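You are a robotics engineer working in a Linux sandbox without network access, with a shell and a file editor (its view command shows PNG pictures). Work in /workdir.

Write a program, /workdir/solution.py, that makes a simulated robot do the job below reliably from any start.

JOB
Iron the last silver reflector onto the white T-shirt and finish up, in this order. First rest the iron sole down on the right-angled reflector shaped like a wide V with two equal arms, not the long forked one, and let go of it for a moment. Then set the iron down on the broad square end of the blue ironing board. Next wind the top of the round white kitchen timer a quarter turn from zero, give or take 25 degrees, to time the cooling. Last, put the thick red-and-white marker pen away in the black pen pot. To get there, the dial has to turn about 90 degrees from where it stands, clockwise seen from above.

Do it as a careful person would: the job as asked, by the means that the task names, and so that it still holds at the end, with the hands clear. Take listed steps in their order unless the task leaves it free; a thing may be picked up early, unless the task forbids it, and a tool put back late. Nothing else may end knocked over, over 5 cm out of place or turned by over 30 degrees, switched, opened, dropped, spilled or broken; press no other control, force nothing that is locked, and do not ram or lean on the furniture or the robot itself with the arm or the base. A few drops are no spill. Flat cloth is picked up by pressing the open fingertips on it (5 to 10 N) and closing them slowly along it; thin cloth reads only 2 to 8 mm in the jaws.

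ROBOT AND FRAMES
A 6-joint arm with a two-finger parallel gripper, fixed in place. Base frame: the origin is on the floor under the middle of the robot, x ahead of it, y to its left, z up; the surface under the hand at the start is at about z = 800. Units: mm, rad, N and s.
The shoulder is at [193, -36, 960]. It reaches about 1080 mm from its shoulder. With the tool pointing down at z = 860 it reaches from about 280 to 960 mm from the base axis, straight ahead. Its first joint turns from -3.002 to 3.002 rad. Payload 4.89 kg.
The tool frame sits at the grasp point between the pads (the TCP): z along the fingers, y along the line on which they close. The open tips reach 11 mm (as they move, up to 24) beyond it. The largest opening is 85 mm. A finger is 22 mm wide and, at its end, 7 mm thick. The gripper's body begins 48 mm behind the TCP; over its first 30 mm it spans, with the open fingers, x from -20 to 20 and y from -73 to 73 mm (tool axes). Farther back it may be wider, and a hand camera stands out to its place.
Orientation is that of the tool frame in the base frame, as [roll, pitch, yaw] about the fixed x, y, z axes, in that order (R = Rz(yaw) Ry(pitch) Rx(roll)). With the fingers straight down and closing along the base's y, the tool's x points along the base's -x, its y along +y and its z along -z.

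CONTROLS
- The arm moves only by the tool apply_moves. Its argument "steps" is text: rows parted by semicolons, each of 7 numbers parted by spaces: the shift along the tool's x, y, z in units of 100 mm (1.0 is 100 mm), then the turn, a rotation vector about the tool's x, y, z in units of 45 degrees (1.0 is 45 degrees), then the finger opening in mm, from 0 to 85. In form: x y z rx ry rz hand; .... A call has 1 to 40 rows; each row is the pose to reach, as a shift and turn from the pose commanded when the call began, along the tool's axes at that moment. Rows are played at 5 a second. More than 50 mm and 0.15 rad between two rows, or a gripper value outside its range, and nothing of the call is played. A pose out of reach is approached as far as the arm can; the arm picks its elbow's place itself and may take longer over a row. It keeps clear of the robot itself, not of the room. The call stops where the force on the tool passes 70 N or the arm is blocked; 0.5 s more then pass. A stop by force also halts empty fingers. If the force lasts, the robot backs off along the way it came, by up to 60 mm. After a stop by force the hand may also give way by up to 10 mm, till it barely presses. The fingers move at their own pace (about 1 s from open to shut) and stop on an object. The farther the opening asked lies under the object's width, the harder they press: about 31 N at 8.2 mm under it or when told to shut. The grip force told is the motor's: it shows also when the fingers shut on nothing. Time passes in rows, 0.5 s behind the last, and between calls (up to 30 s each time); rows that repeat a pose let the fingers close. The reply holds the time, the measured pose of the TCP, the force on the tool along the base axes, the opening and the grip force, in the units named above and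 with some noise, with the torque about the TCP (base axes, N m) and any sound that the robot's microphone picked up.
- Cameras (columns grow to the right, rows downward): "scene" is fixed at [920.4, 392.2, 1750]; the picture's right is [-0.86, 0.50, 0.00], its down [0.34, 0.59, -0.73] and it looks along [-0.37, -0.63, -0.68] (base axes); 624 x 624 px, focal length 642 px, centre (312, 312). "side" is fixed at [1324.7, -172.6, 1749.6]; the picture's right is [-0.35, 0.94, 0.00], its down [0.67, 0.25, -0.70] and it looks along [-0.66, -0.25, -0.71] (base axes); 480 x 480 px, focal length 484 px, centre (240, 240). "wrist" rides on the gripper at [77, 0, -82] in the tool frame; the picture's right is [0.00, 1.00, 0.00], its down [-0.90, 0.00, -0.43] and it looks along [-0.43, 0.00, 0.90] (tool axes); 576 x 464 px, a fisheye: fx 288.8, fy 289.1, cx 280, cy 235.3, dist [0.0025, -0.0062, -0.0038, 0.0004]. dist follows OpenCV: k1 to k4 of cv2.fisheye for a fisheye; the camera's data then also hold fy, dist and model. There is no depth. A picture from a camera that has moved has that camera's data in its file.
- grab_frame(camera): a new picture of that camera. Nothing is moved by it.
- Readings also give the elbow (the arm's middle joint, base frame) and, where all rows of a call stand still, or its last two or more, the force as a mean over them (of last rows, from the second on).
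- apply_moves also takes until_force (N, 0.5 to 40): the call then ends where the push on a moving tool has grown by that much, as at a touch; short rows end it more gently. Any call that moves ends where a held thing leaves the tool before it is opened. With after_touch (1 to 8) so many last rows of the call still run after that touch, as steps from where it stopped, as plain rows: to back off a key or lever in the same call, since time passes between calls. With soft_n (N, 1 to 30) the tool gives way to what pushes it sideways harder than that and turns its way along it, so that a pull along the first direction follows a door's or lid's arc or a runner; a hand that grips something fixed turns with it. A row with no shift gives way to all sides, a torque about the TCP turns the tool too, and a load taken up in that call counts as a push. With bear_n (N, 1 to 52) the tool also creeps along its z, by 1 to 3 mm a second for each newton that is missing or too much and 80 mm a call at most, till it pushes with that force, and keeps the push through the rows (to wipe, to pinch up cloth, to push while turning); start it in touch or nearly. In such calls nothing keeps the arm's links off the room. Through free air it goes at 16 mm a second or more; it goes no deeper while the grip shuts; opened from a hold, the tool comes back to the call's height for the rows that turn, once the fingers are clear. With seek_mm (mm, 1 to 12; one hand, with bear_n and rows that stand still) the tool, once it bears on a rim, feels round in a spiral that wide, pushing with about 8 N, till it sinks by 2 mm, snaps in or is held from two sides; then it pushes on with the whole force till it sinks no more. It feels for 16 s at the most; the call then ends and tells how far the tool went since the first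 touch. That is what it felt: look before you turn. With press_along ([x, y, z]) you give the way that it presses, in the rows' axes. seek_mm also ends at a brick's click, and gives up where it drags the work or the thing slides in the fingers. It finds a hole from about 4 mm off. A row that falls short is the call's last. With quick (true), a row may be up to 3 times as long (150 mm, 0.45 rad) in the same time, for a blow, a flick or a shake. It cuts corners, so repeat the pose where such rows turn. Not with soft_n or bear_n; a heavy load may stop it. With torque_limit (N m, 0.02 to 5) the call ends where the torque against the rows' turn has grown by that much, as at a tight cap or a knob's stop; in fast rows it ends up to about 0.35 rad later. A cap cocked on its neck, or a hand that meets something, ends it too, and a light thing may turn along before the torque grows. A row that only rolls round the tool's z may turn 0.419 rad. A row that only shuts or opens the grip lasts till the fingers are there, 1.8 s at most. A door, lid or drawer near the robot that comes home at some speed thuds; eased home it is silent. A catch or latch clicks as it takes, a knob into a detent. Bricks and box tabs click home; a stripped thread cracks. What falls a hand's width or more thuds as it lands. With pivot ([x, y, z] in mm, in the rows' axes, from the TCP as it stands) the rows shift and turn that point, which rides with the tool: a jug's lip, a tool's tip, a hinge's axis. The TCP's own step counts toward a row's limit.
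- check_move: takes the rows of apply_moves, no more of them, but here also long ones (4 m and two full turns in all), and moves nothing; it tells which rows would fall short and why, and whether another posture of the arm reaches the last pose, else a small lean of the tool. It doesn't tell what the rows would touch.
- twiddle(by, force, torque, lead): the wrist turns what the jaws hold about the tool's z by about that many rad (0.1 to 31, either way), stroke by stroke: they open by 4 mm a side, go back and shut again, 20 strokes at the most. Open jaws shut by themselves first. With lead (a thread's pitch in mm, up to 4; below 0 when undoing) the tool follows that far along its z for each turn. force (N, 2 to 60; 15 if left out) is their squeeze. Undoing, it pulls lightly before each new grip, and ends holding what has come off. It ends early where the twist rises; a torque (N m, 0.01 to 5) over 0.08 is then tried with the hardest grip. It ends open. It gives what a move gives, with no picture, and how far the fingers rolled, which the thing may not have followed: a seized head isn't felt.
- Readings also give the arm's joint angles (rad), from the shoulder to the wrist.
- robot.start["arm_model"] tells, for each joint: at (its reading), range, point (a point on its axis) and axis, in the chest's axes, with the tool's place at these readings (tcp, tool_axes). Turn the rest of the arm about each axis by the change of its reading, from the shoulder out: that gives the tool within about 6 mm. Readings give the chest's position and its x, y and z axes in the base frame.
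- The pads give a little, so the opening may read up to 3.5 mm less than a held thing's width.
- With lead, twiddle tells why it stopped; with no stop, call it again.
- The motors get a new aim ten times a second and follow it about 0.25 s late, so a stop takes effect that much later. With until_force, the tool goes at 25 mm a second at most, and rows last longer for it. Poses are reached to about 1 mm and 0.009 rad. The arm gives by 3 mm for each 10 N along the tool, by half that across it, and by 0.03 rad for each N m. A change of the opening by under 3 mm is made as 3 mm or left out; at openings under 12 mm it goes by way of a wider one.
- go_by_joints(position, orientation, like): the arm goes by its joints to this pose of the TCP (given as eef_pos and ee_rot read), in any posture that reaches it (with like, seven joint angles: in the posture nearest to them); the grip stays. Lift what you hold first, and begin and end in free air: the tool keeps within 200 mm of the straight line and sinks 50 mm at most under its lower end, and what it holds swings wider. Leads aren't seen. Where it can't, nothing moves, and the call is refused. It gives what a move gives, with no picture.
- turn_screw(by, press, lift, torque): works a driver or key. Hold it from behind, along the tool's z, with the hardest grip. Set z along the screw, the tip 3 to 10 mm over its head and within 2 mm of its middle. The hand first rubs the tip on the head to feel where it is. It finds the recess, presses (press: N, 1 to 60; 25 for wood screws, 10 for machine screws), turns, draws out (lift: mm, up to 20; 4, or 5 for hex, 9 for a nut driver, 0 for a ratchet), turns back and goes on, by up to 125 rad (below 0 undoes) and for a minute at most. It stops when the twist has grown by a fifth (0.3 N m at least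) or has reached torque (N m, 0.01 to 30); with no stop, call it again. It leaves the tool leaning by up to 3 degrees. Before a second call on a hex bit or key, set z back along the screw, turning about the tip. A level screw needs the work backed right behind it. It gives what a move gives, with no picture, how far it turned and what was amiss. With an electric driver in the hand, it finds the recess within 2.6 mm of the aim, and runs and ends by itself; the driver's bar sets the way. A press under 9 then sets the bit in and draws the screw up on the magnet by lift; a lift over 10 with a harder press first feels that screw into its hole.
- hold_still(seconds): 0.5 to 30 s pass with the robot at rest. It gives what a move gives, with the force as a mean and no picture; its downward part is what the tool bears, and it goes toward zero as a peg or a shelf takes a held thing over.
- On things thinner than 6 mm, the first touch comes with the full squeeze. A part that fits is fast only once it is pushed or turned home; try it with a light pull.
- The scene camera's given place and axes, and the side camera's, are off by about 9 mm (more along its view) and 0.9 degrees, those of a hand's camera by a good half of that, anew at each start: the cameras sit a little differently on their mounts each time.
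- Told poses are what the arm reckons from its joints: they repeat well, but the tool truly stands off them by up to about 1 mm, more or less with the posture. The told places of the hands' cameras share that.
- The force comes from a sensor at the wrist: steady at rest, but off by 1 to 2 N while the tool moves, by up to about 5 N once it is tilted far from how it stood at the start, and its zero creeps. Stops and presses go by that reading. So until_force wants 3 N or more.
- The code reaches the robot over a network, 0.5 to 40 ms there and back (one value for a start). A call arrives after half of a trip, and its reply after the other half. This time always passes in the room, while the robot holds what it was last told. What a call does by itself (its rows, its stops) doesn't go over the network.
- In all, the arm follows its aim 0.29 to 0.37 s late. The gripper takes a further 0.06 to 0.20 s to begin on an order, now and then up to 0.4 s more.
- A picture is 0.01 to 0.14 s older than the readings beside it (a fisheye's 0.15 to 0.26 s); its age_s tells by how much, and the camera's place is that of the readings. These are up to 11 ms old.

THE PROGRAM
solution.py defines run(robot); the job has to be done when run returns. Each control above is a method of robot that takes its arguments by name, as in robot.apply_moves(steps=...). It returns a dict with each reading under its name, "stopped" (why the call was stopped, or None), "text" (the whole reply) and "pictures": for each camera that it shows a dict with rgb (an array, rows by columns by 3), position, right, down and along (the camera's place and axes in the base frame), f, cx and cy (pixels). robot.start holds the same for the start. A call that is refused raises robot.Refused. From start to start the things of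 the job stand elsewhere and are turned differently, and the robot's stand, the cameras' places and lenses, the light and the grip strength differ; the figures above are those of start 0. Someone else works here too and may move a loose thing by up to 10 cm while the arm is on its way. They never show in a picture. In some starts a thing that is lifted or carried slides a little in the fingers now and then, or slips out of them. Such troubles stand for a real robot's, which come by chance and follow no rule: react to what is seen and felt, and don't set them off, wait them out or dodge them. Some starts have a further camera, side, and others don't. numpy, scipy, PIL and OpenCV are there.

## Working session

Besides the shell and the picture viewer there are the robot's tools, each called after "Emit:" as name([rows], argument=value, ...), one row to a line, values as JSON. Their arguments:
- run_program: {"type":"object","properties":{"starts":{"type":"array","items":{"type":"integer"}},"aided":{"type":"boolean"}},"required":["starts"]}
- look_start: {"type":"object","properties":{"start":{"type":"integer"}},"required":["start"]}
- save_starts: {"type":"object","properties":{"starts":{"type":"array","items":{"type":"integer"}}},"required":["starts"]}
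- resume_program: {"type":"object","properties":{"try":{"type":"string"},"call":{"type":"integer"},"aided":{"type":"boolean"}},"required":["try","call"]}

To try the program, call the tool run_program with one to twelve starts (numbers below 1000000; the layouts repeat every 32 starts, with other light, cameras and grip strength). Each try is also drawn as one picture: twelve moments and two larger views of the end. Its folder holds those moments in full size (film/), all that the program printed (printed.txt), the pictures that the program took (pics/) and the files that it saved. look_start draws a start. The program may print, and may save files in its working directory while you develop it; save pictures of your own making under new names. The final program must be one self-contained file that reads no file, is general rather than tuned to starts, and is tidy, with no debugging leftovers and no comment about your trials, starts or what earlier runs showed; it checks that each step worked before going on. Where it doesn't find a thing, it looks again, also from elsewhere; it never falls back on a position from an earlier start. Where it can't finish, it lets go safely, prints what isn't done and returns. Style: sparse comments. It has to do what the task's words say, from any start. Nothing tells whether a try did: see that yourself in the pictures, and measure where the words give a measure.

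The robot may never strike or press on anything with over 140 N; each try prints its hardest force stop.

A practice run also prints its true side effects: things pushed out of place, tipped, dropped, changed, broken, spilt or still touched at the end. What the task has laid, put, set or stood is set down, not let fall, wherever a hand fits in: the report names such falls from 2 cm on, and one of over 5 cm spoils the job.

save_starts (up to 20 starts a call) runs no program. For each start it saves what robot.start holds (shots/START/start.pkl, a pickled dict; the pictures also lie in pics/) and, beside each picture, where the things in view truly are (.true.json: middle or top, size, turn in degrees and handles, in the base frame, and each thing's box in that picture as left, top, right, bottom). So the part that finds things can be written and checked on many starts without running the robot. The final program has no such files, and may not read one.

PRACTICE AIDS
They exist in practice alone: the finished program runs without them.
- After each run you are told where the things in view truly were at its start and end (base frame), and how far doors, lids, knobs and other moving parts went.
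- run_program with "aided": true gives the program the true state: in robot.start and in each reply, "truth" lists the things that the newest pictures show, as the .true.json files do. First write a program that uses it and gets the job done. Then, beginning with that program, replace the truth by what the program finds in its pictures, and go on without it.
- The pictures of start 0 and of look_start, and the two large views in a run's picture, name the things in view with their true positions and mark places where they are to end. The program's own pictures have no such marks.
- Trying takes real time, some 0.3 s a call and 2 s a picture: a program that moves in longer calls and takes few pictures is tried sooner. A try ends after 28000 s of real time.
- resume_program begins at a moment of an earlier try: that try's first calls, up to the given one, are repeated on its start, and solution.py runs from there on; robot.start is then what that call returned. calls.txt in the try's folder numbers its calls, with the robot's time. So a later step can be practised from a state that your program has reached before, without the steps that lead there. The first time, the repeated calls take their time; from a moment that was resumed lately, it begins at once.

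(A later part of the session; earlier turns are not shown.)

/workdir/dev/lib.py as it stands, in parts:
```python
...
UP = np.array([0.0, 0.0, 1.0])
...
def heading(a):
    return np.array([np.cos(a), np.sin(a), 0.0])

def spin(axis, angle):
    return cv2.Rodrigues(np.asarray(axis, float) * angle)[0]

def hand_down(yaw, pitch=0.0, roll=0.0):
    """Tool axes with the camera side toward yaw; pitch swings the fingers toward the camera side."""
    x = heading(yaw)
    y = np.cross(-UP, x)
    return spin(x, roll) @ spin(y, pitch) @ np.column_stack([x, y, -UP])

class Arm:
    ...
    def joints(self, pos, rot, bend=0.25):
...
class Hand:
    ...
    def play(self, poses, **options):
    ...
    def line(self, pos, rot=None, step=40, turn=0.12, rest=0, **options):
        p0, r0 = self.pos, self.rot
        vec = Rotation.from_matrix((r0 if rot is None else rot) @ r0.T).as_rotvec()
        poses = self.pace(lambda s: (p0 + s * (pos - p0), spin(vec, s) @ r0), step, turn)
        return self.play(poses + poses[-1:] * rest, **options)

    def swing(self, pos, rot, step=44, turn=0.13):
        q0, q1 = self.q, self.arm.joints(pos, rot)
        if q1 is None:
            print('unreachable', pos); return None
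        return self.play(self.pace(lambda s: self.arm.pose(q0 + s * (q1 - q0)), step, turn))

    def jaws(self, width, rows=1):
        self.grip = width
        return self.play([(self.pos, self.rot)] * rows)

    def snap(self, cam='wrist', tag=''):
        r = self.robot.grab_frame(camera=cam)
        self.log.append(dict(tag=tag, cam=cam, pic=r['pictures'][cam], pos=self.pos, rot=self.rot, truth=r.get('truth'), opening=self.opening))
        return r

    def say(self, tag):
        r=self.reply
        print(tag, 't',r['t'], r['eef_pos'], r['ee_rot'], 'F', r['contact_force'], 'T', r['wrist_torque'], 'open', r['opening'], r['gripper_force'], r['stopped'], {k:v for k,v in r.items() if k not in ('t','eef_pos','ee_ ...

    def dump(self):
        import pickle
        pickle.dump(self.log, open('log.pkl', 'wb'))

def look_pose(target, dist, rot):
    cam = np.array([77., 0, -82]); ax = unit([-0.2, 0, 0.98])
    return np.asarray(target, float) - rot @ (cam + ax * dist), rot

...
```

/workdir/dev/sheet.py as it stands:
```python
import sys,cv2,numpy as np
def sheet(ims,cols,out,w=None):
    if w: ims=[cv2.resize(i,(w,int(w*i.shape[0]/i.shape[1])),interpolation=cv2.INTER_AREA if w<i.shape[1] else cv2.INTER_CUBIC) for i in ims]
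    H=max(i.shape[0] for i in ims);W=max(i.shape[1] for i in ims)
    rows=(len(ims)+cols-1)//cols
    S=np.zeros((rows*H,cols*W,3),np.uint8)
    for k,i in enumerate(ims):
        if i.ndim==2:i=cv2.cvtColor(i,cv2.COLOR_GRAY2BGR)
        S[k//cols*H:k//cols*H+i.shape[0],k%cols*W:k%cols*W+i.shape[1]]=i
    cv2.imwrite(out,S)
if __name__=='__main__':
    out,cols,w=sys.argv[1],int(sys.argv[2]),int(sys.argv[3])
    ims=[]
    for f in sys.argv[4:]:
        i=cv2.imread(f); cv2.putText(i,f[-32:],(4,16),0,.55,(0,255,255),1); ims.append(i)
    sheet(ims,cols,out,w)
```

Emit:
run_program(starts=[0,18], aided=true)

```text
start 0: the program ran to its end; ended at 35 s after 27 calls; force stops 0; side effects: none; picture: runs/005_start0/film.png
truly, at the start (base frame, mm): iron middle [925.0, -274.0, 872.0], turned 24.0 degrees; chevron reflector middle [485.0, -668.0, 803.0], its own corners [[492.0, -623.0, 804.0], [439.0, -676.0, 805.0], [510.0, -694.0, 802.0], [510.0, -694.0, 802.0]], 100% lying open; ironing board square end top [354.0, -877.0, 800.0], turned -135.0 degrees; dial middle [363.0, -184.0, 848.0], turned to 0.0 degrees (shut 0.0, open 355.0); laundry marker middle [617.0, -117.0, 809.0], turned -59.0 degrees; pen pot middle [178.0, -459.0, 849.0], turned 161.0 degrees
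truly, at the end (base frame, mm): iron middle [505.0, -659.0, 874.0], turned 27.0 degrees; chevron reflector middle [485.0, -668.0, 801.0], its own corners [[492.0, -623.0, 802.0], [439.0, -676.0, 801.0], [510.0, -694.0, 801.0], [510.0, -694.0, 801.0]], 100% lying open; ironing board square end top [354.0, -877.0, 800.0], turned -135.0 degrees; dial middle [363.0, -184.0, 848.0], turned to 0.0 degrees (shut 0.0, open 355.0); laundry marker middle [617.0, -117.0, 809.0], turned -59.0 degrees; pen pot middle [178.0, -459.0, 849.0], turned 161.0 degrees; iron power slider middle [556.0, -633.0, 929.0], slid to 13.0 (shut 0.0, open 13.0); iron heat dial middle [486.0, -668.0, 870.0], turned to 200.0 degrees (shut 0.0, open 270.0); forked reflector middle [645.0, -648.0, 802.0], its own corners [[627.0, -605.0, 802.0], [627.0, -605.0, 802.0], [641.0, -706.0, 802.0], [682.0, -599.0, 802.0]], 100% lying open; wavy reflector middle [633.0, -577.0, 802.0], its own corners [[671.0, -548.0, 802.0], [587.0, -608.0, 802.0], [592.0, -610.0, 801.0], [672.0, -581.0, 802.0]], 100% lying open; drop-shaped reflector middle [628.0, -544.0, 802.0], its own corners [[636.0, -529.0, 802.0], [598.0, -543.0, 802.0], [632.0, -561.0, 802.0], [658.0, -543.0, 802.0]], 100% lying open; t-shirt middle [645.0, -618.0, 779.0], its own corners [[706.0, -256.0, 803.0], [294.0, -685.0, 803.0], [608.0, -898.0, 598.0], [925.0, -583.0, 597.0]], 72% lying open
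truly, parts that move: dial turns from 0 (shut) to 355 (open) degrees: 0 at the start, 0 to 0 on the way, 0 at the end; iron power slider slides from 0 (shut) to 13 (open) mm: 13 at the start, 13 to 13 on the way, 13 at the end; iron heat dial turns from 0 (shut) to 270 (open) degrees: 200 at the start, 200 to 200 on the way, 200 at the end
1, 0.096, -2.721] F [0.2, 0.0, -12.0] T [-0.09, 0.05, -0.02] open 32.8 30.9 None {'mean force': [0.19, -0.01, -12.02]}
     {'centre': [887.0, -260.0, 913.0], 'yaw': 26.0, 'tilt': 2, 'foot_top_z': [837.0, 988.0], 'handles': [[866.0, -270.0, 953.0]]}
held t 21.0 [866.2, -270.1, 957.8] [3.141, 0.096, -2.721] F [0.3, 0.2, -12.0] T [-0.12, 0.06, -0.03] open 32.8 30.9 None {'mean force': [0.29, 0.1, -11.95]}
     {'centre': [887.0, -260.0, 913.0], 'yaw': 26.0, 'tilt': 2, 'foot_top_z': [837.0, 988.0], 'handles': [[866.0, -270.0, 953.0]]}
over t 26.8 [483.7, -667.6, 959.5] [-3.138, 0.086, -2.726] F [0.3, 0.2, -11.3] T [-0.07, 0.03, 0.01] open 32.8 30.7 None {'mean force': [0.21, -0.11, -11.25]}
     {'centre': [504.0, -658.0, 914.0], 'yaw': 25.0, 'tilt': 1, 'foot_top_z': [839.0, 988.0], 'handles': [[483.0, -668.0, 954.0]]}
down t 31.1 [485.0, -668.2, 920.1] [3.141, 0.084, -2.719] F [0.4, 0.3, -7.7] T [-0.25, 0.16, 0.0] open 32.8 30.9 stopped in row 19: the force on the tool changed by as much as was asked; the commanded pose now lies on the row's line, as far along as the tool got {'stopped in row 19': "the force on the tool changed by as much as was asked; the commanded pose now lies on the row's line, as far along as the tool got"}
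     {'centre': [505.0, -658.0, 874.0], 'yaw': 25.0, 'tilt': 0, 'foot_top_z': [801.0, 947.0], 'handles': [[485.0, -668.0, 915.0]]}
t: 31.1
eef_pos: [485.0, -668.2, 920.1]
ee_rot: [3.141, 0.084, -2.719]
contact_force: [0.4, 0.3, -7.7]
wrist_torque: [-0.25, 0.16, 0.0]
opening: 32.8
gripper_force: 30.9
joint angles: [-1.201, 0.778, 0.0, 1.051, 1.826, 1.487, -1.623]
elbow: [175.0, -276.1, 1261.9]
joints allow a turn about the tool's z of: [4.538, -1.396]
chest position: [0.1, -0.1, 960.0]
chest axes: [[1.0, 0.0, -0.0001], [0.0, 1.0, 0.0002], [0.0001, -0.0002, 1.0]]
stopped in row 19: the force on the tool changed by as much as was asked; the commanded pose now lies on the row's line, as far along as the tool got
open t 32.8 [484.4, -667.3, 921.0] [3.141, 0.082, -2.719] F [0.7, 0.7, 2.2] T [-0.03, 0.05, 0.0] open 65.5 0.0 None {'mean force': [0.52, 0.57, 0.23]}
     {'centre': [505.0, -659.0, 874.0], 'yaw': 27.0, 'tilt': 0, 'foot_top_z': [801.0, 946.0], 'handles': [[485.0, -669.0, 915.0]]}
away t 34.6 [478.6, -669.9, 990.0] [3.141, 0.084, -2.719] F [-0.5, -0.1, -0.3] T [0.01, -0.06, 0.0] open 65.5 0.0 None {}
     {'centre': [505.0, -659.0, 874.0], 'yaw': 27.0, 'tilt': 0, 'foot_top_z': [801.0, 947.0], 'handles': [[485.0, -669.0, 915.0]]}

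start 18: the program ran to its end; ended at 35 s after 27 calls; force stops 0; side effects: none; picture: runs/005_start18/film.png
truly, at the start (base frame, mm): iron middle [997.0, -339.0, 872.0], turned 61.0 degrees; chevron reflector middle [520.0, -633.0, 803.0], its own corners [[528.0, -587.0, 804.0], [475.0, -641.0, 805.0], [546.0, -659.0, 802.0], [546.0, -659.0, 802.0]], 100% lying open; ironing board square end top [389.0, -841.0, 800.0], turned -135.0 degrees; dial middle [491.0, -81.0, 848.0], turned to 0.0 degrees (shut 0.0, open 355.0); laundry marker middle [600.0, -102.0, 809.0], turned 34.0 degrees; pen pot middle [28.0, -573.0, 849.0], turned 169.0 degrees
truly, at the end (base frame, mm): iron middle [533.0, -616.0, 874.0], turned 66.0 degrees; chevron reflector middle [520.0, -633.0, 801.0], its own corners [[528.0, -587.0, 801.0], [474.0, -641.0, 802.0], [546.0, -659.0, 801.0], [546.0, -659.0, 801.0]], 100% lying open; ironing board square end top [389.0, -841.0, 800.0], turned -135.0 degrees; dial middle [491.0, -81.0, 848.0], turned to 0.0 degrees (shut 0.0, open 355.0); laundry marker middle [600.0, -102.0, 809.0], turned 34.0 degrees; pen pot middle [28.0, -573.0, 849.0], turned 169.0 degrees; iron power slider middle [556.0, -564.0, 929.0], slid to 13.0 (shut 0.0, open 13.0); iron heat dial middle [524.0, -635.0, 870.0], turned to 200.0 degrees (shut 0.0, open 270.0); forked reflector middle [681.0, -613.0, 802.0], its own corners [[663.0, -570.0, 802.0], [663.0, -570.0, 802.0], [676.0, -671.0, 802.0], [718.0, -564.0, 802.0]], 100% lying open; wavy reflector middle [669.0, -542.0, 802.0], its own corners [[706.0, -513.0, 802.0], [622.0, -572.0, 802.0], [628.0, -575.0, 802.0], [707.0, -546.0, 802.0]], 100% lying open; drop-shaped reflector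 middle [664.0, -509.0, 802.0], its own corners [[671.0, -493.0, 802.0], [633.0, -507.0, 802.0], [667.0, -525.0, 802.0], [693.0, -508.0, 802.0]], 100% lying open; t-shirt middle [680.0, -583.0, 779.0], its own corners [[742.0, -221.0, 803.0], [329.0, -649.0, 803.0], [644.0, -863.0, 598.0], [960.0, -546.0, 598.0]], 72% lying open
truly, parts that move: dial turns from 0 (shut) to 355 (open) degrees: 0 at the start, 0 to 0 on the way, 0 at the end; iron power slider slides from 0 (shut) to 13 (open) mm: 13 at the start, 13 to 13 on the way, 13 at the end; iron heat dial turns from 0 (shut) to 270 (open) degrees: 200 at the start, 200 to 200 on the way, 200 at the end
, -0.003, 1.059] F [0.9, -0.6, -11.5] T [0.09, -0.07, 0.07] open 32.4 20.9 None {'mean force': [0.53, -0.42, -11.39]}
     {'centre': [858.0, -291.0, 908.0], 'yaw': 61.0, 'tilt': 9, 'foot_top_z': [817.0, 998.0], 'handles': [[853.0, -307.0, 951.0]]}
held t 21.9 [853.1, -306.8, 957.4] [3.135, -0.003, 1.059] F [0.9, -0.7, -11.2] T [0.09, -0.07, 0.07] open 32.4 21.1 None {'mean force': [0.83, -0.52, -11.34]}
     {'centre': [858.0, -291.0, 908.0], 'yaw': 61.0, 'tilt': 9, 'foot_top_z': [817.0, 998.0], 'handles': [[853.0, -307.0, 951.0]]}
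over t 27.2 [521.0, -633.3, 959.3] [-3.14, 0.004, 1.065] F [1.0, -0.2, -11.4] T [0.07, -0.06, 0.05] open 32.4 21.1 None {'mean force': [0.75, -0.25, -11.6]}
     {'centre': [526.0, -617.0, 910.0], 'yaw': 61.0, 'tilt': 9, 'foot_top_z': [817.0, 1002.0], 'handles': [[521.0, -634.0, 953.0]]}
down t 31.4 [520.3, -633.8, 923.6] [3.14, 0.003, 1.066] F [0.3, -0.4, -9.0] T [0.0, -0.19, 0.04] open 32.4 20.8 stopped in row 18: the force on the tool changed by as much as was asked; the commanded pose now lies on the row's line, as far along as the tool got {'stopped in row 18': "the force on the tool changed by as much as was asked; the commanded pose now lies on the row's line, as far along as the tool got"}
     {'centre': [528.0, -614.0, 877.0], 'yaw': 61.0, 'tilt': 4, 'foot_top_z': [799.0, 956.0], 'handles': [[520.0, -635.0, 918.0]]}
t: 31.4
eef_pos: [520.3, -633.8, 923.6]
ee_rot: [3.14, 0.003, 1.066]
contact_force: [0.3, -0.4, -9.0]
wrist_torque: [0.0, -0.19, 0.04]
opening: 32.4
gripper_force: 20.8
joint angles: [-1.114, 0.759, 0.0, 1.077, 1.84, 1.573, 0.962]
elbow: [195.1, -258.8, 1268.0]
joints allow a turn about the tool's z of: [2.094, -4.014]
chest position: [0.2, -0.2, 960.1]
chest axes: [[1.0, 0.0, -0.0002], [0.0, 1.0, 0.0002], [0.0002, -0.0002, 1.0]]
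stopped in row 18: the force on the tool changed by as much as was asked; the commanded pose now lies on the row's line, as far along as the tool got
open t 32.9 [520.2, -633.5, 923.7] [3.14, -0.002, 1.067] F [-0.5, -0.4, -0.1] T [0.06, -0.06, 0.0] open 65.3 0.0 None {'mean force': [-0.43, -0.25, -1.27]}
     {'centre': [533.0, -616.0, 874.0], 'yaw': 66.0, 'tilt': 0, 'foot_top_z': [802.0, 946.0], 'handles': [[523.0, -636.0, 915.0]]}
away t 34.8 [520.1, -633.3, 993.4] [3.14, -0.002, 1.067] F [0.2, -0.1, -0.1] T [0.02, 0.03, -0.02] open 65.3 0.1 None {}
     {'centre': [533.0, -616.0, 874.0], 'yaw': 66.0, 'tilt': 0, 'foot_top_z': [802.0, 946.0], 'handles': [[523.0, -636.0, 915.0]]}
```

```bash
cd /workdir; for r in runs/005_start0 runs/005_start18; do head -11 $r/printed.txt | cut -c1-200; done; python3 dev/sheet.py pics/a.png 4 480 $(ls runs/005_start0/pics/*wrist.png | sed -n '2,5p') $(ls runs/005_start18/pics/*wrist.png | sed -n '2,5p') $(ls runs/005_start18/pics/*scene.png | sed -n '3,5p;8p')
```

```text
(0.5, 1, -5, 0)
high t 6.2 [842.4, -266.0, 1052.6] [3.14, 0.086, -2.724] F [-0.3, 0.3, -0.2] T [-0.05, -0.07, -0.02] open 85.3 0.0 None {}
pre t 7.3 [899.5, -284.8, 982.7] [-3.14, 0.087, -2.723] F [0.2, -0.3, 0.1] T [0.02, 0.01, 0.0] open 85.3 0.0 None {}
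at t 9.8 [905.5, -282.0, 916.3] [-3.135, 0.08, -2.726] F [2.9, 4.5, 5.0] T [-0.23, 0.23, -0.14] open 65.3 0.2 None {}
     {'centre': [925.0, -274.0, 872.0], 'yaw': 24.0, 'tilt': 0, 'foot_top_z': [800.0, 945.0], 'handles': [[905.0, -283.0, 913.0]]}
closed t 11.4 [904.9, -283.1, 917.9] [-3.14, 0.082, -2.731] F [0.9, 0.7, 7.8] T [-0.03, 0.28, -0.38] open 32.8 30.8 None {'mean force': [1.59, 1.84, 6.89]}
     {'centre': [925.0, -274.0, 872.0], 'yaw': 24.0, 'tilt': 0, 'foot_top_z': [800.0, 945.0], 'handles': [[905.0, -283.0, 913.0]]}
lifted t 13.8 [890.8, -278.9, 947.6] [3.14, 0.087, -2.712] F [0.5, -0.5, -12.1] T [-0.06, 0.06, -0.01] open 32.8 30.8 None {'mean force': [0.62, -0.56, -12.18]}
     {'centre': [911.0, -269.0, 902.0], 'yaw': 26.0, 'tilt': 1, 'foot_top_z': [828.0, 977.0], 'handles': [[891.0, -279.0, 943.0]]}
level t 15.4 [866.2, -270.1, 957.9] [3.141, 0.096, -2.721] F [0.2, 0.0, -12.0] T [-0.09, 0.05, -0.02] open 32.8 30.9 None {'mean force': [0.19, -0.01, -12.02]}
     {'centre': [887.0, -260.0, 913.0], 'yaw': 26.0, 'tilt': 2, 'foot_top_z': [837.0, 988.0], 'handles': [[866.0, -270.0, 953.0]]}
(44.0, 0, 0, -22)
high t 5.0 [907.2, -323.5, 1048.9] [2.756, 0.0, 1.065] F [-0.2, -0.3, 0.2] T [0.04, -0.05, 0.02] open 85.2 0.0 None {}
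pre t 6.3 [963.2, -344.8, 977.0] [2.761, 0.0, 1.066] F [0.2, -0.5, -0.1] T [0.06, 0.01, 0.02] open 85.2 0.0 None {}
at t 8.8 [986.3, -358.5, 913.8] [2.759, 0.0, 1.066] F [-0.2, -0.3, 0.4] T [0.05, -0.01, 0.03] open 65.3 0.1 None {}
     {'centre': [997.0, -339.0, 872.0], 'yaw': 61.0, 'tilt': 0, 'foot_top_z': [800.0, 945.0], 'handles': [[986.0, -358.0, 913.0]]}
closed t 10.6 [985.7, -358.2, 913.3] [2.765, 0.0, 1.065] F [0.6, -0.4, 1.6] T [0.27, 0.6, -0.07] open 35.5 20.5 None {'mean force': [-0.24, -0.25, 0.65]}
     {'centre': [997.0, -339.0, 872.0], 'yaw': 61.0, 'tilt': 0, 'foot_top_z': [800.0, 945.0], 'handles': [[986.0, -358.0, 913.0]]}
lifted t 13.3 [972.4, -352.4, 952.3] [2.754, 0.0, 1.065] F [0.6, -0.8, -11.7] T [0.09, 0.05, 0.05] open 35.5 21.5 None {'mean force': [0.65, -0.57, -11.66]}
     {'centre': [984.0, -333.0, 911.0], 'yaw': 61.0, 'tilt': 1, 'foot_top_z': [838.0, 984.0], 'handles': [[973.0, -353.0, 952.0]]}
level t 16.3 [853.0, -306.8, 957.5] [3.135, -0.003, 1.059] F [0.9, -0.6, -11.5] T [0.09, -0.07, 0.07] open 32.4 20.9 None {'mean force': [0.53, -0.42, -11.39]}
     {'centre': [858.0, -291.0, 908.0], 'yaw': 61.0, 'tilt': 9, 'foot_top_z': [817.0, 998.0], 'handles': [[853.0, -307.0, 951.0]]}
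```

View /workdir/pics/a.png

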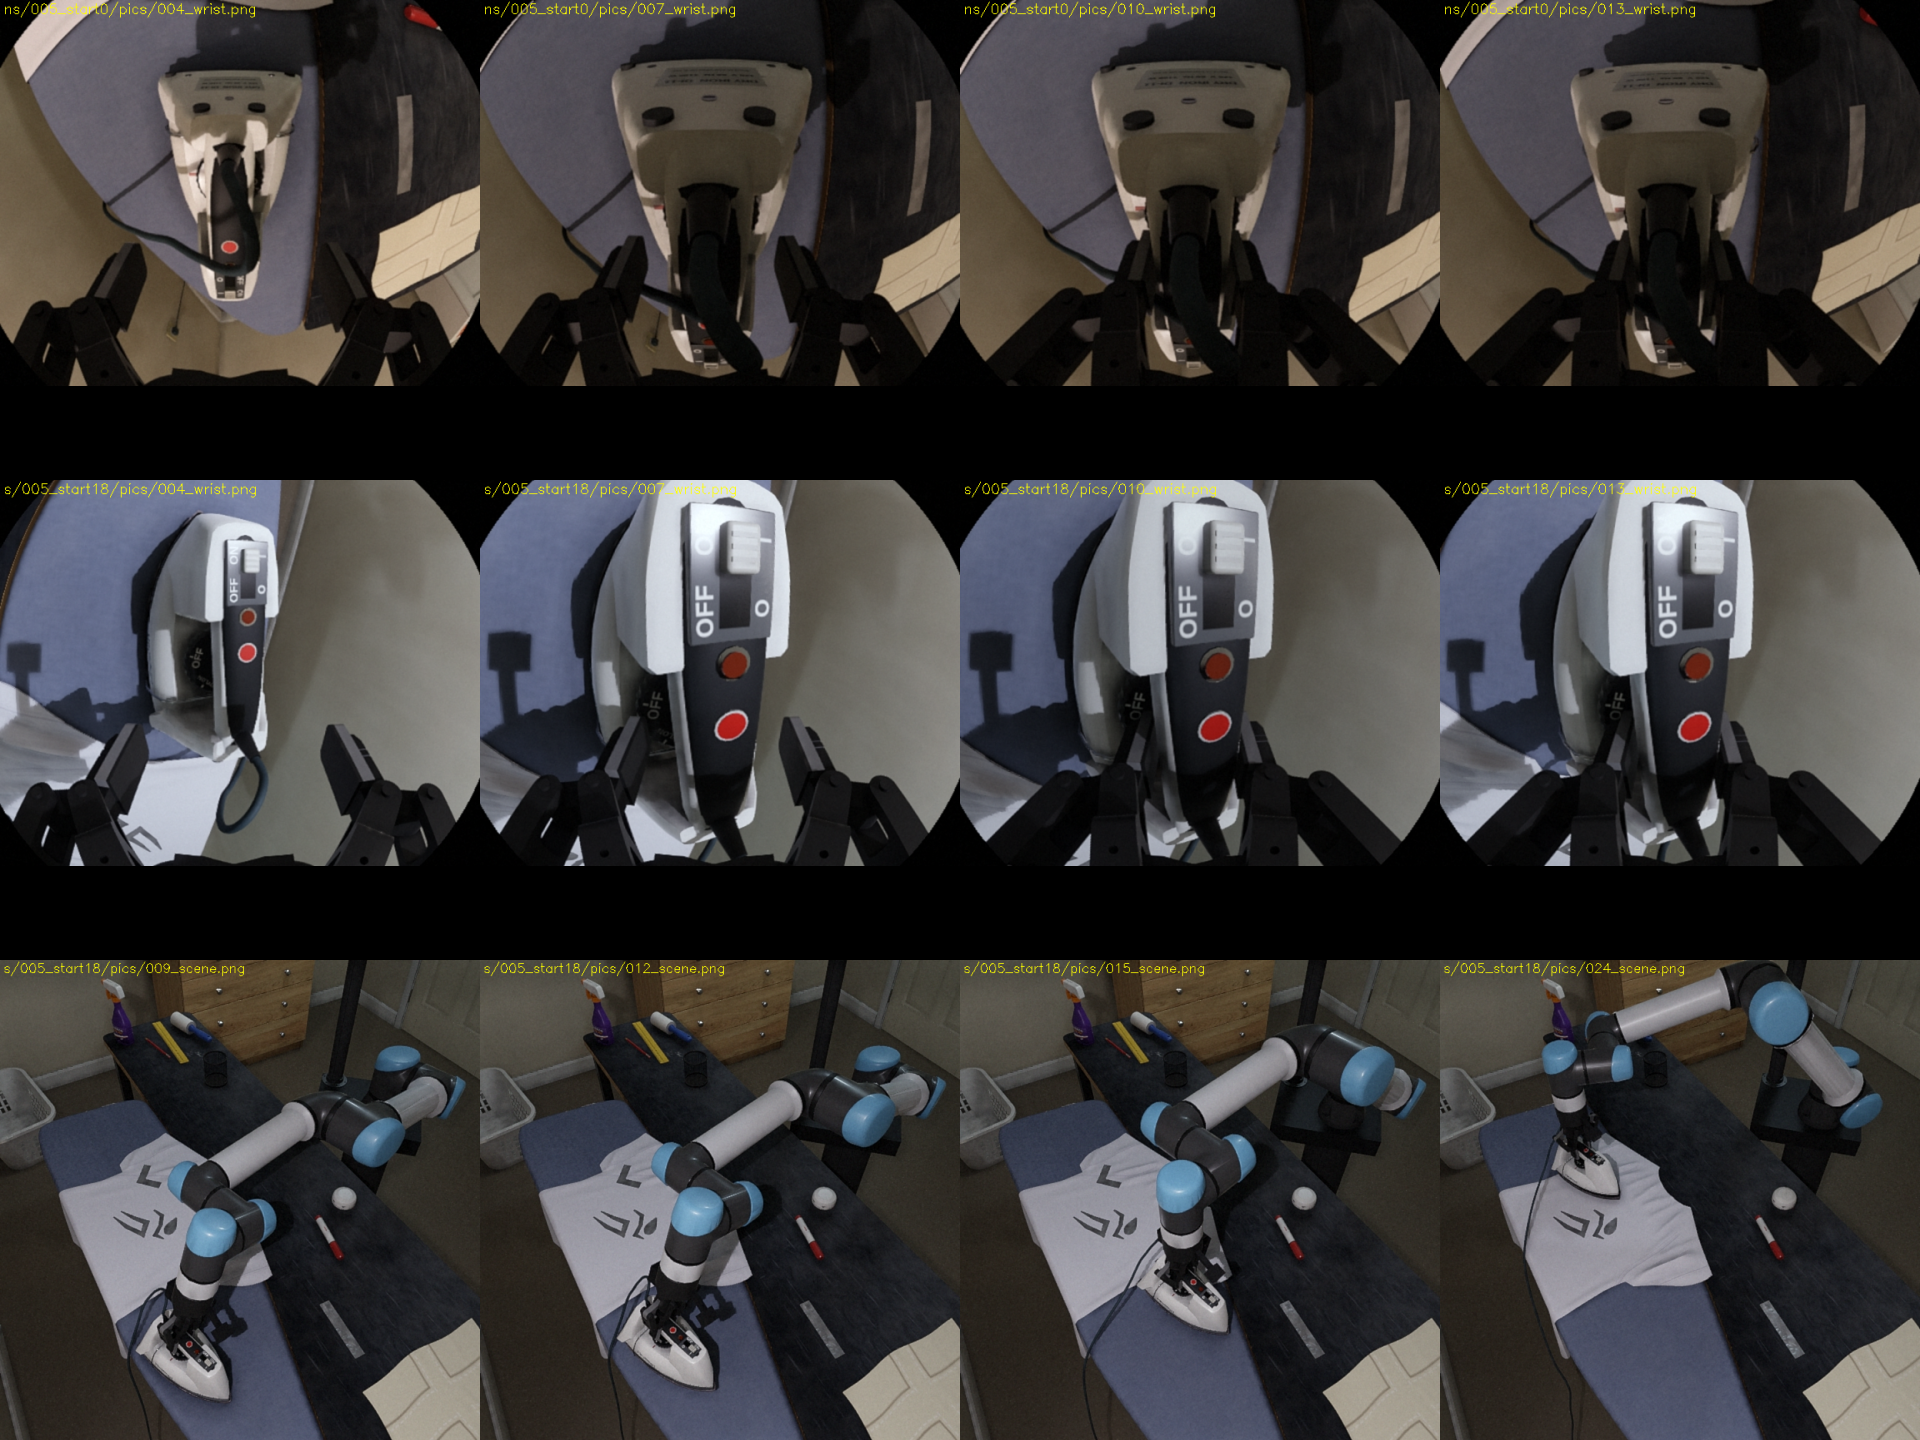

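```bash
cd /workdir; cat > dev/e3.py <<'E'
def show(h,tag,*names,cam='wrist'):
    h.say(tag); T={t['name']: t for t in h.snap(cam, tag)['truth']}
    for n in names:
        t=T.get(n); print('    ',n,t and {k:t.get(k) for k in ('centre','yaw','tilt','foot_top_z','now') if k in t})
def run(robot):
    h = Hand(robot)
    T = {t['name']: t for t in robot.start['truth']}
    d=np.array(T['dial']['centre']); az=np.arctan2(d[1],d[0]-60); d[2]=858
    R=hand_down(az+np.pi+0.6)
    h.swing(d+UP*80,R); show(h,'above','dial','kitchen timer')
    h.line(d,R,step=15); h.say('at')
    h.jaws(50,2); show(h,'closed','dial','kitchen timer')
    for k in (1,2,3):
        h.line(d,spin(UP,-k*np.pi/6)@R,turn=.08,rest=2); show(h,'turn','dial','kitchen timer')
    print(h.reply['text'])
    h.jaws(85,2); h.line(h.pos+UP*150); show(h,'up','dial','kitchen timer')
    print(robot.hold_still(seconds=20)['text'][-200:]); show(h,'wait','dial','kitchen timer')
    m=np.array(T['laundry marker']['centre']); yaw=np.radians(T['laundry marker']['yaw']); az=np.arctan2(m[1],m[0]-60)
    be=np.radians(45)
    c=[]
    for y in (yaw,yaw+np.pi):
        R=hand_down(y,be); p=m-heading(y)*55; p[2]=826
        q=h.arm.joints(p,R)
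        if q is not None: c.append((abs(q[5])+3*max(0,q[2]-2.3),y,R,p))
    _,y,R,p=min(c,key=lambda t:t[0])
    h.grip=50
    h.swing(p+UP*150,R); show(h,'mhigh','laundry marker')
    h.line(p+UP*20,R); h.jaws(28)
    h.line(p-UP*10,R,step=1.5,until_force=4); show(h,'touch','laundry marker')
    h.line(h.pos+UP*3,R); h.jaws(0,2); show(h,'closed','laundry marker')
    h.line(h.pos+UP*220,R); show(h,'lift','laundry marker')
    pot=np.array(T['pen pot']['centre']); az=np.arctan2(pot[1],pot[0]-60)
    R=hand_down(az+np.pi+np.sign(-h.q[5])*1.2,be-np.pi/2)
    tip=np.array([np.cos(be),0,np.sin(be)])*122+np.array([-np.sin(be),0,np.cos(be)])*16
    pot[2]=930
    h.swing(pot-R@tip,R); show(h,'overpot','laundry marker','pen pot'); h.snap('scene')
    pot[2]=825
    h.line(pot-R@tip,R,step=12); show(h,'in','laundry marker','pen pot')
    h.line(h.pos-UP*30,R,step=1.5,until_force=3); show(h,'bottom','laundry marker','pen pot'); h.snap('scene')
    h.jaws(45,3); show(h,'open','laundry marker','pen pot')
    h.line(h.pos-R[:,2]*50+UP*40,step=10); show(h,'away','laundry marker','pen pot')
    h.dump()
E
cat dev/lib.py dev/e3.py > solution.py
```

```text
(no output)
```

Emit:
run_program(starts=[0], aided=true)

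```text
start 0: the program ran to its end; ended at 70 s after 39 calls; force stops 0; side effects: none; picture: runs/006_start0/film.png
truly, at the start (base frame, mm): iron middle [925.0, -274.0, 872.0], turned 24.0 degrees; chevron reflector middle [485.0, -668.0, 803.0], its own corners [[492.0, -623.0, 804.0], [439.0, -676.0, 805.0], [510.0, -694.0, 802.0], [510.0, -694.0, 802.0]], 100% lying open; ironing board square end top [354.0, -877.0, 800.0], turned -135.0 degrees; dial middle [363.0, -184.0, 848.0], turned to 0.0 degrees (shut 0.0, open 355.0); laundry marker middle [617.0, -117.0, 809.0], turned -59.0 degrees; pen pot middle [178.0, -459.0, 849.0], turned 161.0 degrees
truly, at the end (base frame, mm): iron middle [925.0, -274.0, 872.0], turned 24.0 degrees; chevron reflector middle [485.0, -668.0, 803.0], its own corners [[492.0, -623.0, 804.0], [439.0, -676.0, 805.0], [510.0, -694.0, 802.0], [510.0, -694.0, 802.0]], 100% lying open; ironing board square end top [354.0, -877.0, 800.0], turned -135.0 degrees; dial middle [363.0, -184.0, 848.0], turned to 4.4 degrees (shut 0.0, open 355.0); laundry marker middle [176.0, -461.0, 872.0], turned -135.0 degrees; pen pot middle [178.0, -459.0, 849.0], turned 161.0 degrees; kitchen timer middle [363.0, -184.0, 817.0], turned 36.0 degrees
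truly, parts that move: dial turns from 0 (shut) to 355 (open) degrees: 0 at the start, 0 to 10 on the way, 4.4 at the end; iron heat dial turns from 0 (shut) to 270 (open) degrees: 200 at the start, 200 to 200 on the way, 200 at the end; iron power slider slides from 0 (shut) to 13 (open) mm: 13 at the start, 13 to 13 on the way, 13 at the end
 t 51.4 [644.6, -164.2, 827.5] [-3.14, -0.787, 2.103] F [1.0, -0.1, -2.2] T [0.18, 0.22, -0.05] open 20.0 30.4 None {'mean force': [0.91, 0.02, -2.29]}
     laundry marker {'centre': [617.0, -117.0, 809.0], 'yaw': -59.0, 'tilt': 0, 'foot_top_z': [800.0, 818.0]}
lift t 53.4 [643.9, -164.5, 1047.9] [3.131, -0.789, 2.12] F [0.6, -0.5, -2.7] T [0.21, 0.15, -0.1] open 20.0 30.7 None {}
     laundry marker {'centre': [616.0, -118.0, 1029.0], 'yaw': -59.0, 'tilt': 0, 'foot_top_z': [1020.0, 1039.0]}
overpot t 58.2 [191.9, -451.0, 1053.0] [-3.142, 0.789, 0.625] F [2.1, -1.8, 1.0] T [0.26, 0.15, -0.17] open 20.0 30.3 None {}
     laundry marker {'centre': [177.0, -462.0, 999.0], 'yaw': 39.0, 'tilt': 90, 'foot_top_z': [931.0, 1066.0]}
     pen pot {'centre': [178.0, -459.0, 849.0], 'yaw': 161.0, 'tilt': 0, 'foot_top_z': [800.0, 898.0]}
in t 61.2 [191.6, -449.8, 947.1] [3.14, 0.787, 0.623] F [1.9, -1.8, 1.1] T [0.28, 0.13, -0.15] open 20.0 30.6 None {}
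     laundry marker {'centre': [176.0, -461.0, 892.0], 'yaw': 58.0, 'tilt': 90, 'foot_top_z': [825.0, 960.0]}
     pen pot {'centre': [178.0, -459.0, 849.0], 'yaw': 161.0, 'tilt': 0, 'foot_top_z': [800.0, 898.0]}
bottom t 65.6 [191.7, -449.9, 926.3] [3.14, 0.787, 0.623] F [2.1, -2.8, 1.8] T [0.33, 0.16, -0.24] open 20.0 30.6 stopped in row 19: the force on the tool changed by as much as was asked; the commanded pose now lies on the row's line, as far along as the tool got {'stopped in row 19': "the force on the tool changed by as much as was asked; the commanded pose now lies on the row's line, as far along as the tool got"}
     laundry marker {'centre': [176.0, -461.0, 872.0], 'yaw': 61.0, 'tilt': 90, 'foot_top_z': [804.0, 939.0]}
     pen pot {'centre': [178.0, -459.0, 849.0], 'yaw': 161.0, 'tilt': 0, 'foot_top_z': [800.0, 898.0]}
open t 67.2 [191.7, -449.9, 926.3] [3.14, 0.787, 0.623] F [2.4, -2.5, 1.1] T [0.34, 0.19, -0.25] open 44.7 0.2 None {'mean force': [2.13, -2.67, 1.21]}
     laundry marker {'centre': [176.0, -461.0, 872.0], 'yaw': 86.0, 'tilt': 90, 'foot_top_z': [804.0, 939.0]}
     pen pot {'centre': [178.0, -459.0, 849.0], 'yaw': 161.0, 'tilt': 0, 'foot_top_z': [800.0, 898.0]}
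away t 70.0 [220.2, -429.7, 1001.7] [3.14, 0.787, 0.623] F [2.4, -2.2, 1.1] T [0.3, 0.18, -0.22] open 44.7 0.0 None {}
     laundry marker {'centre': [176.0, -461.0, 872.0], 'yaw': -135.0, 'tilt': 89, 'foot_top_z': [804.0, 939.0]}
     pen pot {'centre': [178.0, -459.0, 849.0], 'yaw': 161.0, 'tilt': 0, 'foot_top_z': [800.0, 898.0]}
```

```bash
cd /workdir; r=$(ls -d runs/* | tail -1); cut -c1-260 $r/printed.txt | head -48; python3 dev/sheet.py pics/a.png 4 480 $(ls $r/pics/*wrist.png | sed -n '3p;9p;11,13p;15,17p') $(ls $r/pics/*scene.png | tail -2)
```

```text
above t 3.7 [362.2, -183.6, 937.9] [-3.14, -0.004, -3.086] F [0.1, -0.1, 0.0] T [0.03, 0.01, 0.0] open 85.3 0.0 None {}
     dial {'centre': [363.0, -184.0, 848.0], 'now': 0.0}
     kitchen timer {'centre': [363.0, -184.0, 817.0], 'yaw': 116.0, 'tilt': 0, 'foot_top_z': [800.0, 834.0]}
at t 5.7 [363.4, -184.3, 857.7] [3.138, 0.007, -3.086] F [0.8, -0.2, -0.4] T [0.01, 0.08, 0.0] open 85.3 0.2 None {}
closed t 7.3 [363.5, -184.2, 857.7] [-3.138, 0.002, -3.086] F [0.1, 0.5, 0.7] T [-0.07, 0.07, -0.01] open 61.6 30.8 None {'mean force': [0.08, 0.34, 0.24]}
     dial {'centre': [364.0, -184.0, 848.0], 'now': 0.0}
     kitchen timer {'centre': [364.0, -184.0, 817.0], 'yaw': 116.0, 'tilt': 0, 'foot_top_z': [800.0, 835.0]}
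turn t 10.1 [363.3, -184.0, 857.8] [3.14, 0.002, 2.672] F [0.7, -0.2, -0.2] T [-0.04, 0.02, -0.01] open 61.6 31.2 None {'mean force': [0.75, -0.05, -0.1]}
     dial {'centre': [363.0, -184.0, 848.0], 'now': 5.9}
     kitchen timer {'centre': [363.0, -184.0, 817.0], 'yaw': 92.0, 'tilt': 0, 'foot_top_z': [800.0, 835.0]}
turn t 12.9 [363.0, -184.2, 857.7] [-3.14, 0.0, 2.149] F [0.4, -0.6, 0.0] T [-0.03, 0.08, 0.01] open 61.6 31.1 None {'mean force': [0.45, -0.69, -0.14]}
     dial {'centre': [363.0, -184.0, 848.0], 'now': 9.5}
     kitchen timer {'centre': [363.0, -184.0, 817.0], 'yaw': 66.0, 'tilt': 0, 'foot_top_z': [800.0, 835.0]}
turn t 15.7 [363.1, -183.9, 857.8] [3.14, -0.002, 1.621] F [0.7, -0.3, -0.3] T [0.03, 0.1, -0.01] open 61.6 31.0 None {'mean force': [0.71, -0.34, -0.08]}
     dial {'centre': [363.0, -184.0, 848.0], 'now': 10.0}
     kitchen timer {'centre': [363.0, -184.0, 817.0], 'yaw': 36.0, 'tilt': 0, 'foot_top_z': [800.0, 835.0]}
t: 15.7
eef_pos: [363.1, -183.9, 857.8]
ee_rot: [3.14, -0.002, 1.621]
contact_force: [0.7, -0.3, -0.3]
mean force: [0.71, -0.34, -0.08]
wrist_torque: [0.03, 0.1, -0.01]
opening: 61.6
gripper_force: 31.0
joint angles: [-0.935, -0.103, 0.0, 2.478, 2.375, 1.567, 0.586]
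elbow: [40.2, 38.9, 1383.1]
joints allow a turn about the tool's z of: [2.443, -3.491]
chest position: [-0.0, 0.0, 960.0]
chest axes: [[1.0, 0.0, 0.0], [0.0, 1.0, 0.0], [0.0, 0.0, 1.0]]
up t 18.9 [362.2, -184.2, 1009.0] [3.138, -0.002, 1.621] F [0.2, 0.1, -0.2] T [-0.02, 0.01, 0.0] open 85.3 0.1 None {}
     dial {'centre': [363.0, -184.0, 848.0], 'now': 9.5}
     kitchen timer {'centre': [363.0, -184.0, 817.0], 'yaw': 36.0, 'tilt': 0, 'foot_top_z': [800.0, 834.0]}
rce: 0.0
joint angles: [-0.937, -0.36, 0.0, 2.206, 1.847, 1.567, 0.583]
elbow: [-23.0, 125.1, 1358.1]
chest position: [-0.0, 0.0, 960.0]
chest axes: [[1.0, 0.0, 0.0], [0.0, 1.0, 0.0], [0.0, 0.0, 1.0]]
wait t 18.9 [362.2, -184.2, 1009.0] [3.138, -0.002, 1.621] F [0.2, 0.1, -0.2] T [-0.02, 0.01, 0.0] open 85.3 0.1 None {}
     dial {'centre': [363.0, -184.0, 848.0], 'now': 7.4}
     kitchen timer {'centre': [363.0, -184.0, 817.0], 'yaw': 36.0, 'tilt': 0, 'foot_top_z': [800.0, 834.0]}
mhigh t 41.9 [646.0, -162.9, 974.5] [-3.138, -0.785, 2.113] F [1.5, -0.1, -2.9] T [0.19, 0.25, 0.0] open 50.4 0.0 None {}
     laundry marker {'centre': [617.0, -117.0, 809.0], 'yaw': -59.0, 'tilt': 0, 'foot_top_z': [800.0, 818.0]}
touch t 49.2 [644.8, -164.3, 824.3] [-3.14, -0.787, 2.112] F [0.7, -0.5, -1.8] T [0.17, 0.15, -0.09] open 28.3 0.1 stopped in row 21: the force on the tool changed by as much as was asked; the commanded pose now lies on the row's line, as far along as the tool
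     laundry marker {'centre': [617.0, -117.0, 809.0], 'yaw': -59.0, 'tilt': 0, 'foot_top_z': [800.0, 818.0]}
closed t 51.4 [644.6, -164.2, 827.5] [-3.14, -0.787, 2.103] F [1.0, -0.1, -2.2] T [0.18, 0.22, -0.05] open 20.0 30.4 None {'mean force': [0.91, 0.02, -2.29]}
     laundry marker {'centre': [617.0, -117.0, 809.0], 'yaw': -59.0, 'tilt': 0, 'foot_top_z': [800.0, 818.0]}
lift t 53.4 [643.9, -164.5, 1047.9] [3.131, -0.789, 2.12] F [0.6, -0.5, -2.7] T [0.21, 0.15, -0.1] open 20.0 30.7 None {}
     laundry marker {'centre': [616.0, -118.0, 1029.0], 'yaw': -59.0, 'tilt': 0, 'foot_top_z': [1020.0, 1039.0]}
```

View /workdir/pics/a.png

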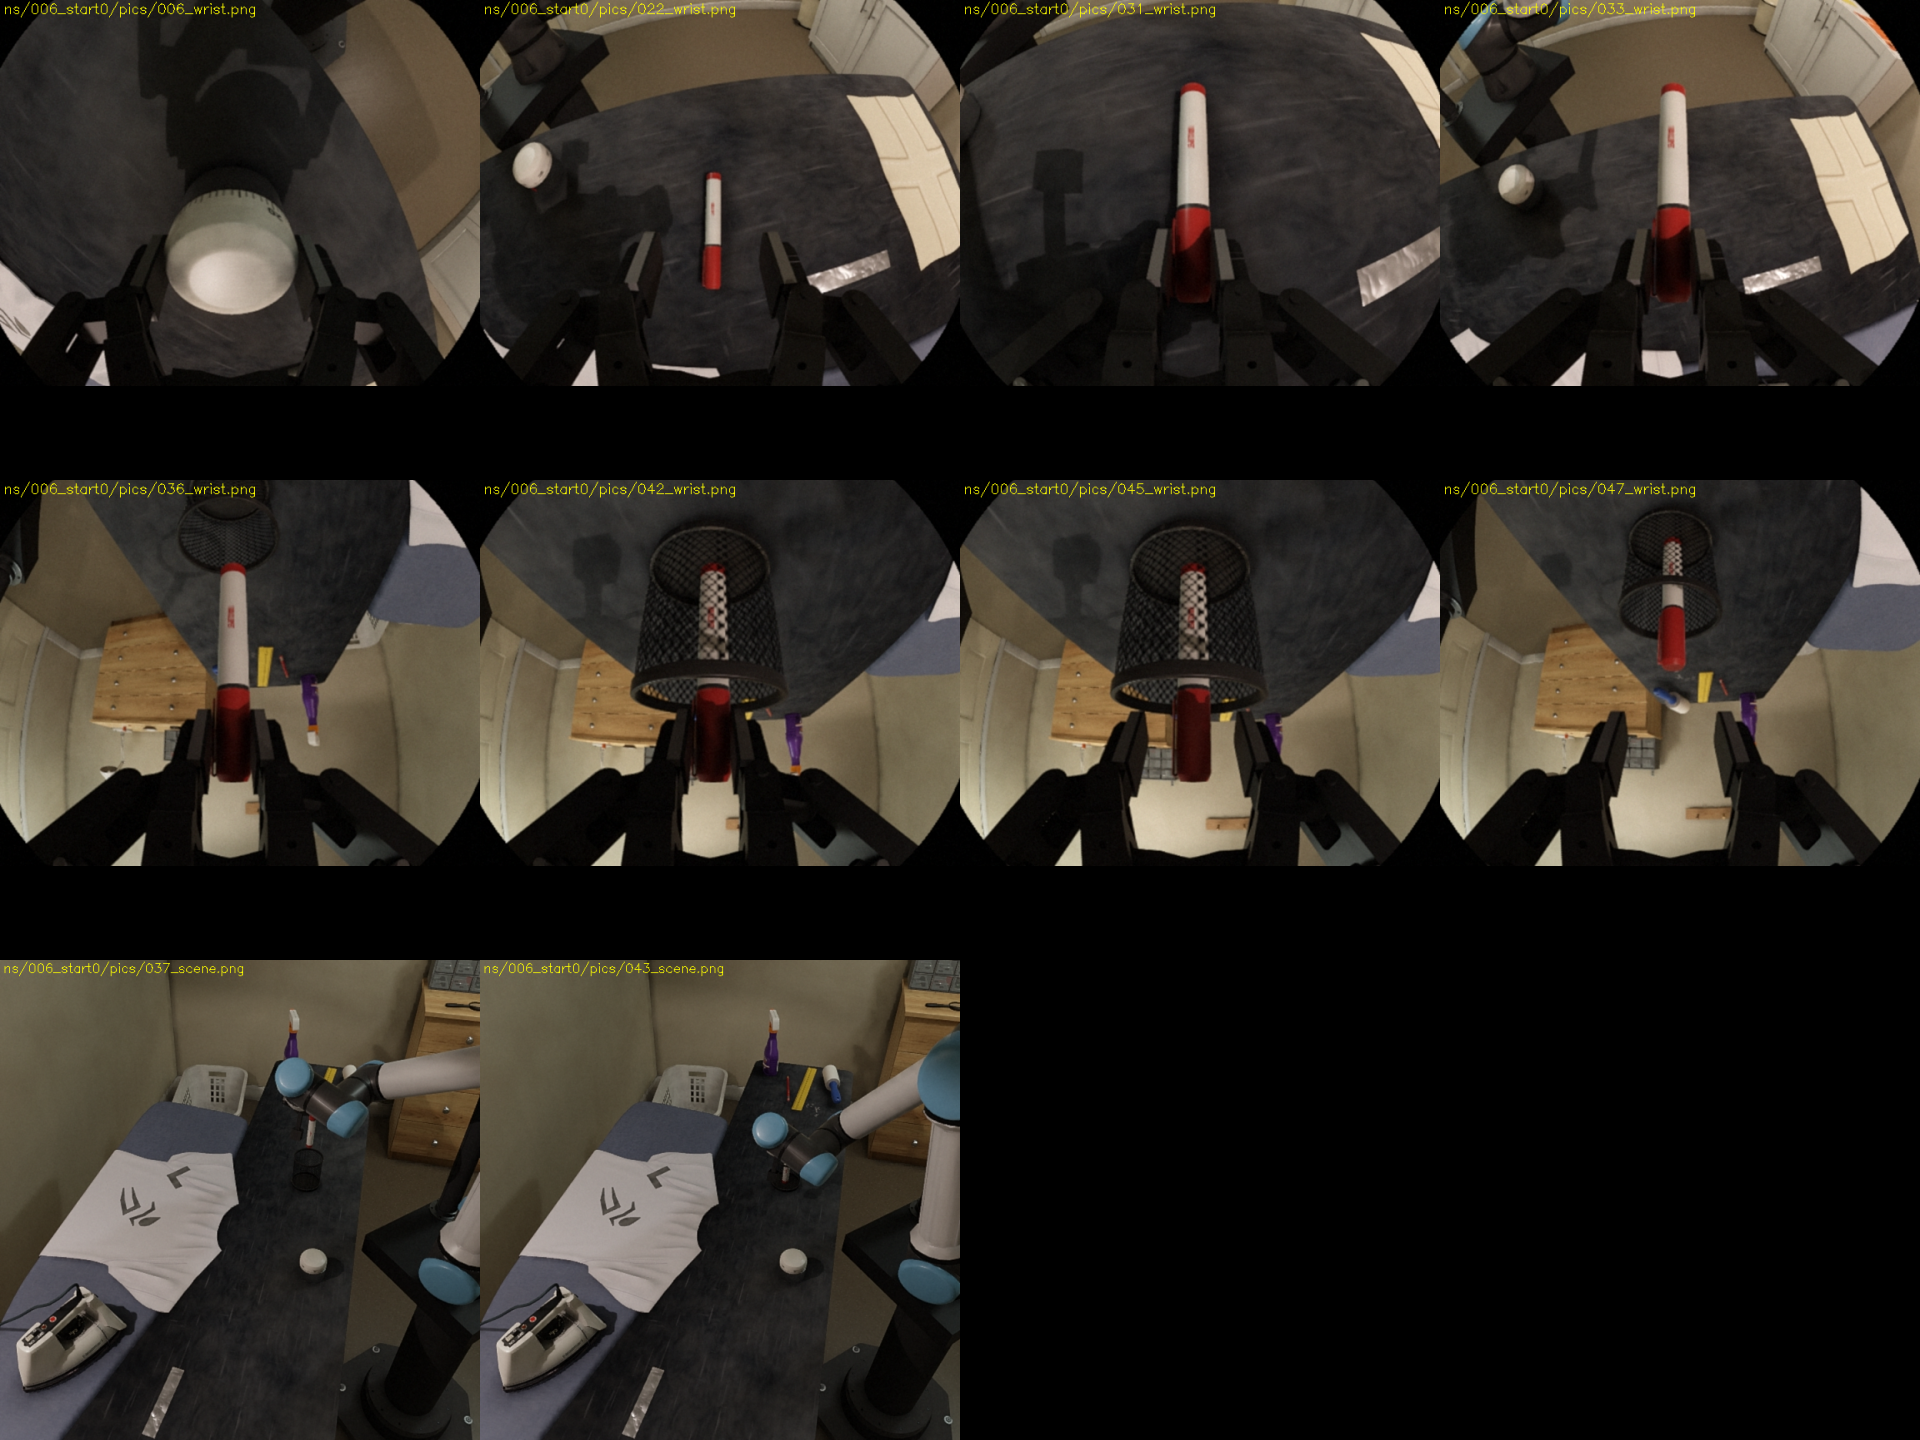

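```bash
cd /workdir; cat > dev/e4.py <<'E'
def show(h,tag,*names,cam='wrist'):
    h.say(tag); T={t['name']: t for t in h.snap(cam, tag)['truth']}
    print('    ',[{k:T[n].get(k) for k in ('centre','yaw','tilt','now') if k in T[n]} for n in names if n in T])
def run(robot):
    h = Hand(robot)
    T = {t['name']: t for t in robot.start['truth']}
    N=('dial','kitchen timer')
    d=np.array(T['dial']['centre']); az=np.arctan2(d[1],d[0]-60); d[2]=858
    for a in (-2.1,0,2.1):
        h.swing(*look_pose(d,300,hand_down(az+np.pi-.3+a)))
        h.snap(tag='cal')
    R=hand_down(az+np.pi+0.6)
    h.swing(d+UP*80,R); show(h,'above',*N)
    h.line(d,R,step=15); h.say('at')
    h.jaws(50,2); show(h,'closed',*N)
    h.play([(d,R)]*5,bear_n=10); show(h,'bear',*N)
    for k in (1,2,3):
        h.line(h.pos,spin(UP,-k*np.pi/6)@R,turn=.08,rest=2,bear_n=10); show(h,'turn',*N)
    h.jaws(85,2); show(h,'open',*N); h.line(h.pos+UP*100); show(h,'up',*N)
    for a in (-2.4,-1.2,0,1.2,2.4):
        R=hand_down(az+np.pi-.3+a,-0.6)
        h.swing(d+UP*50+heading(az+np.pi-.3+a)*10,R); h.snap(tag='side')
    h.dump()
E
cat dev/lib.py dev/e4.py > solution.py
```

```text
(no output)
```

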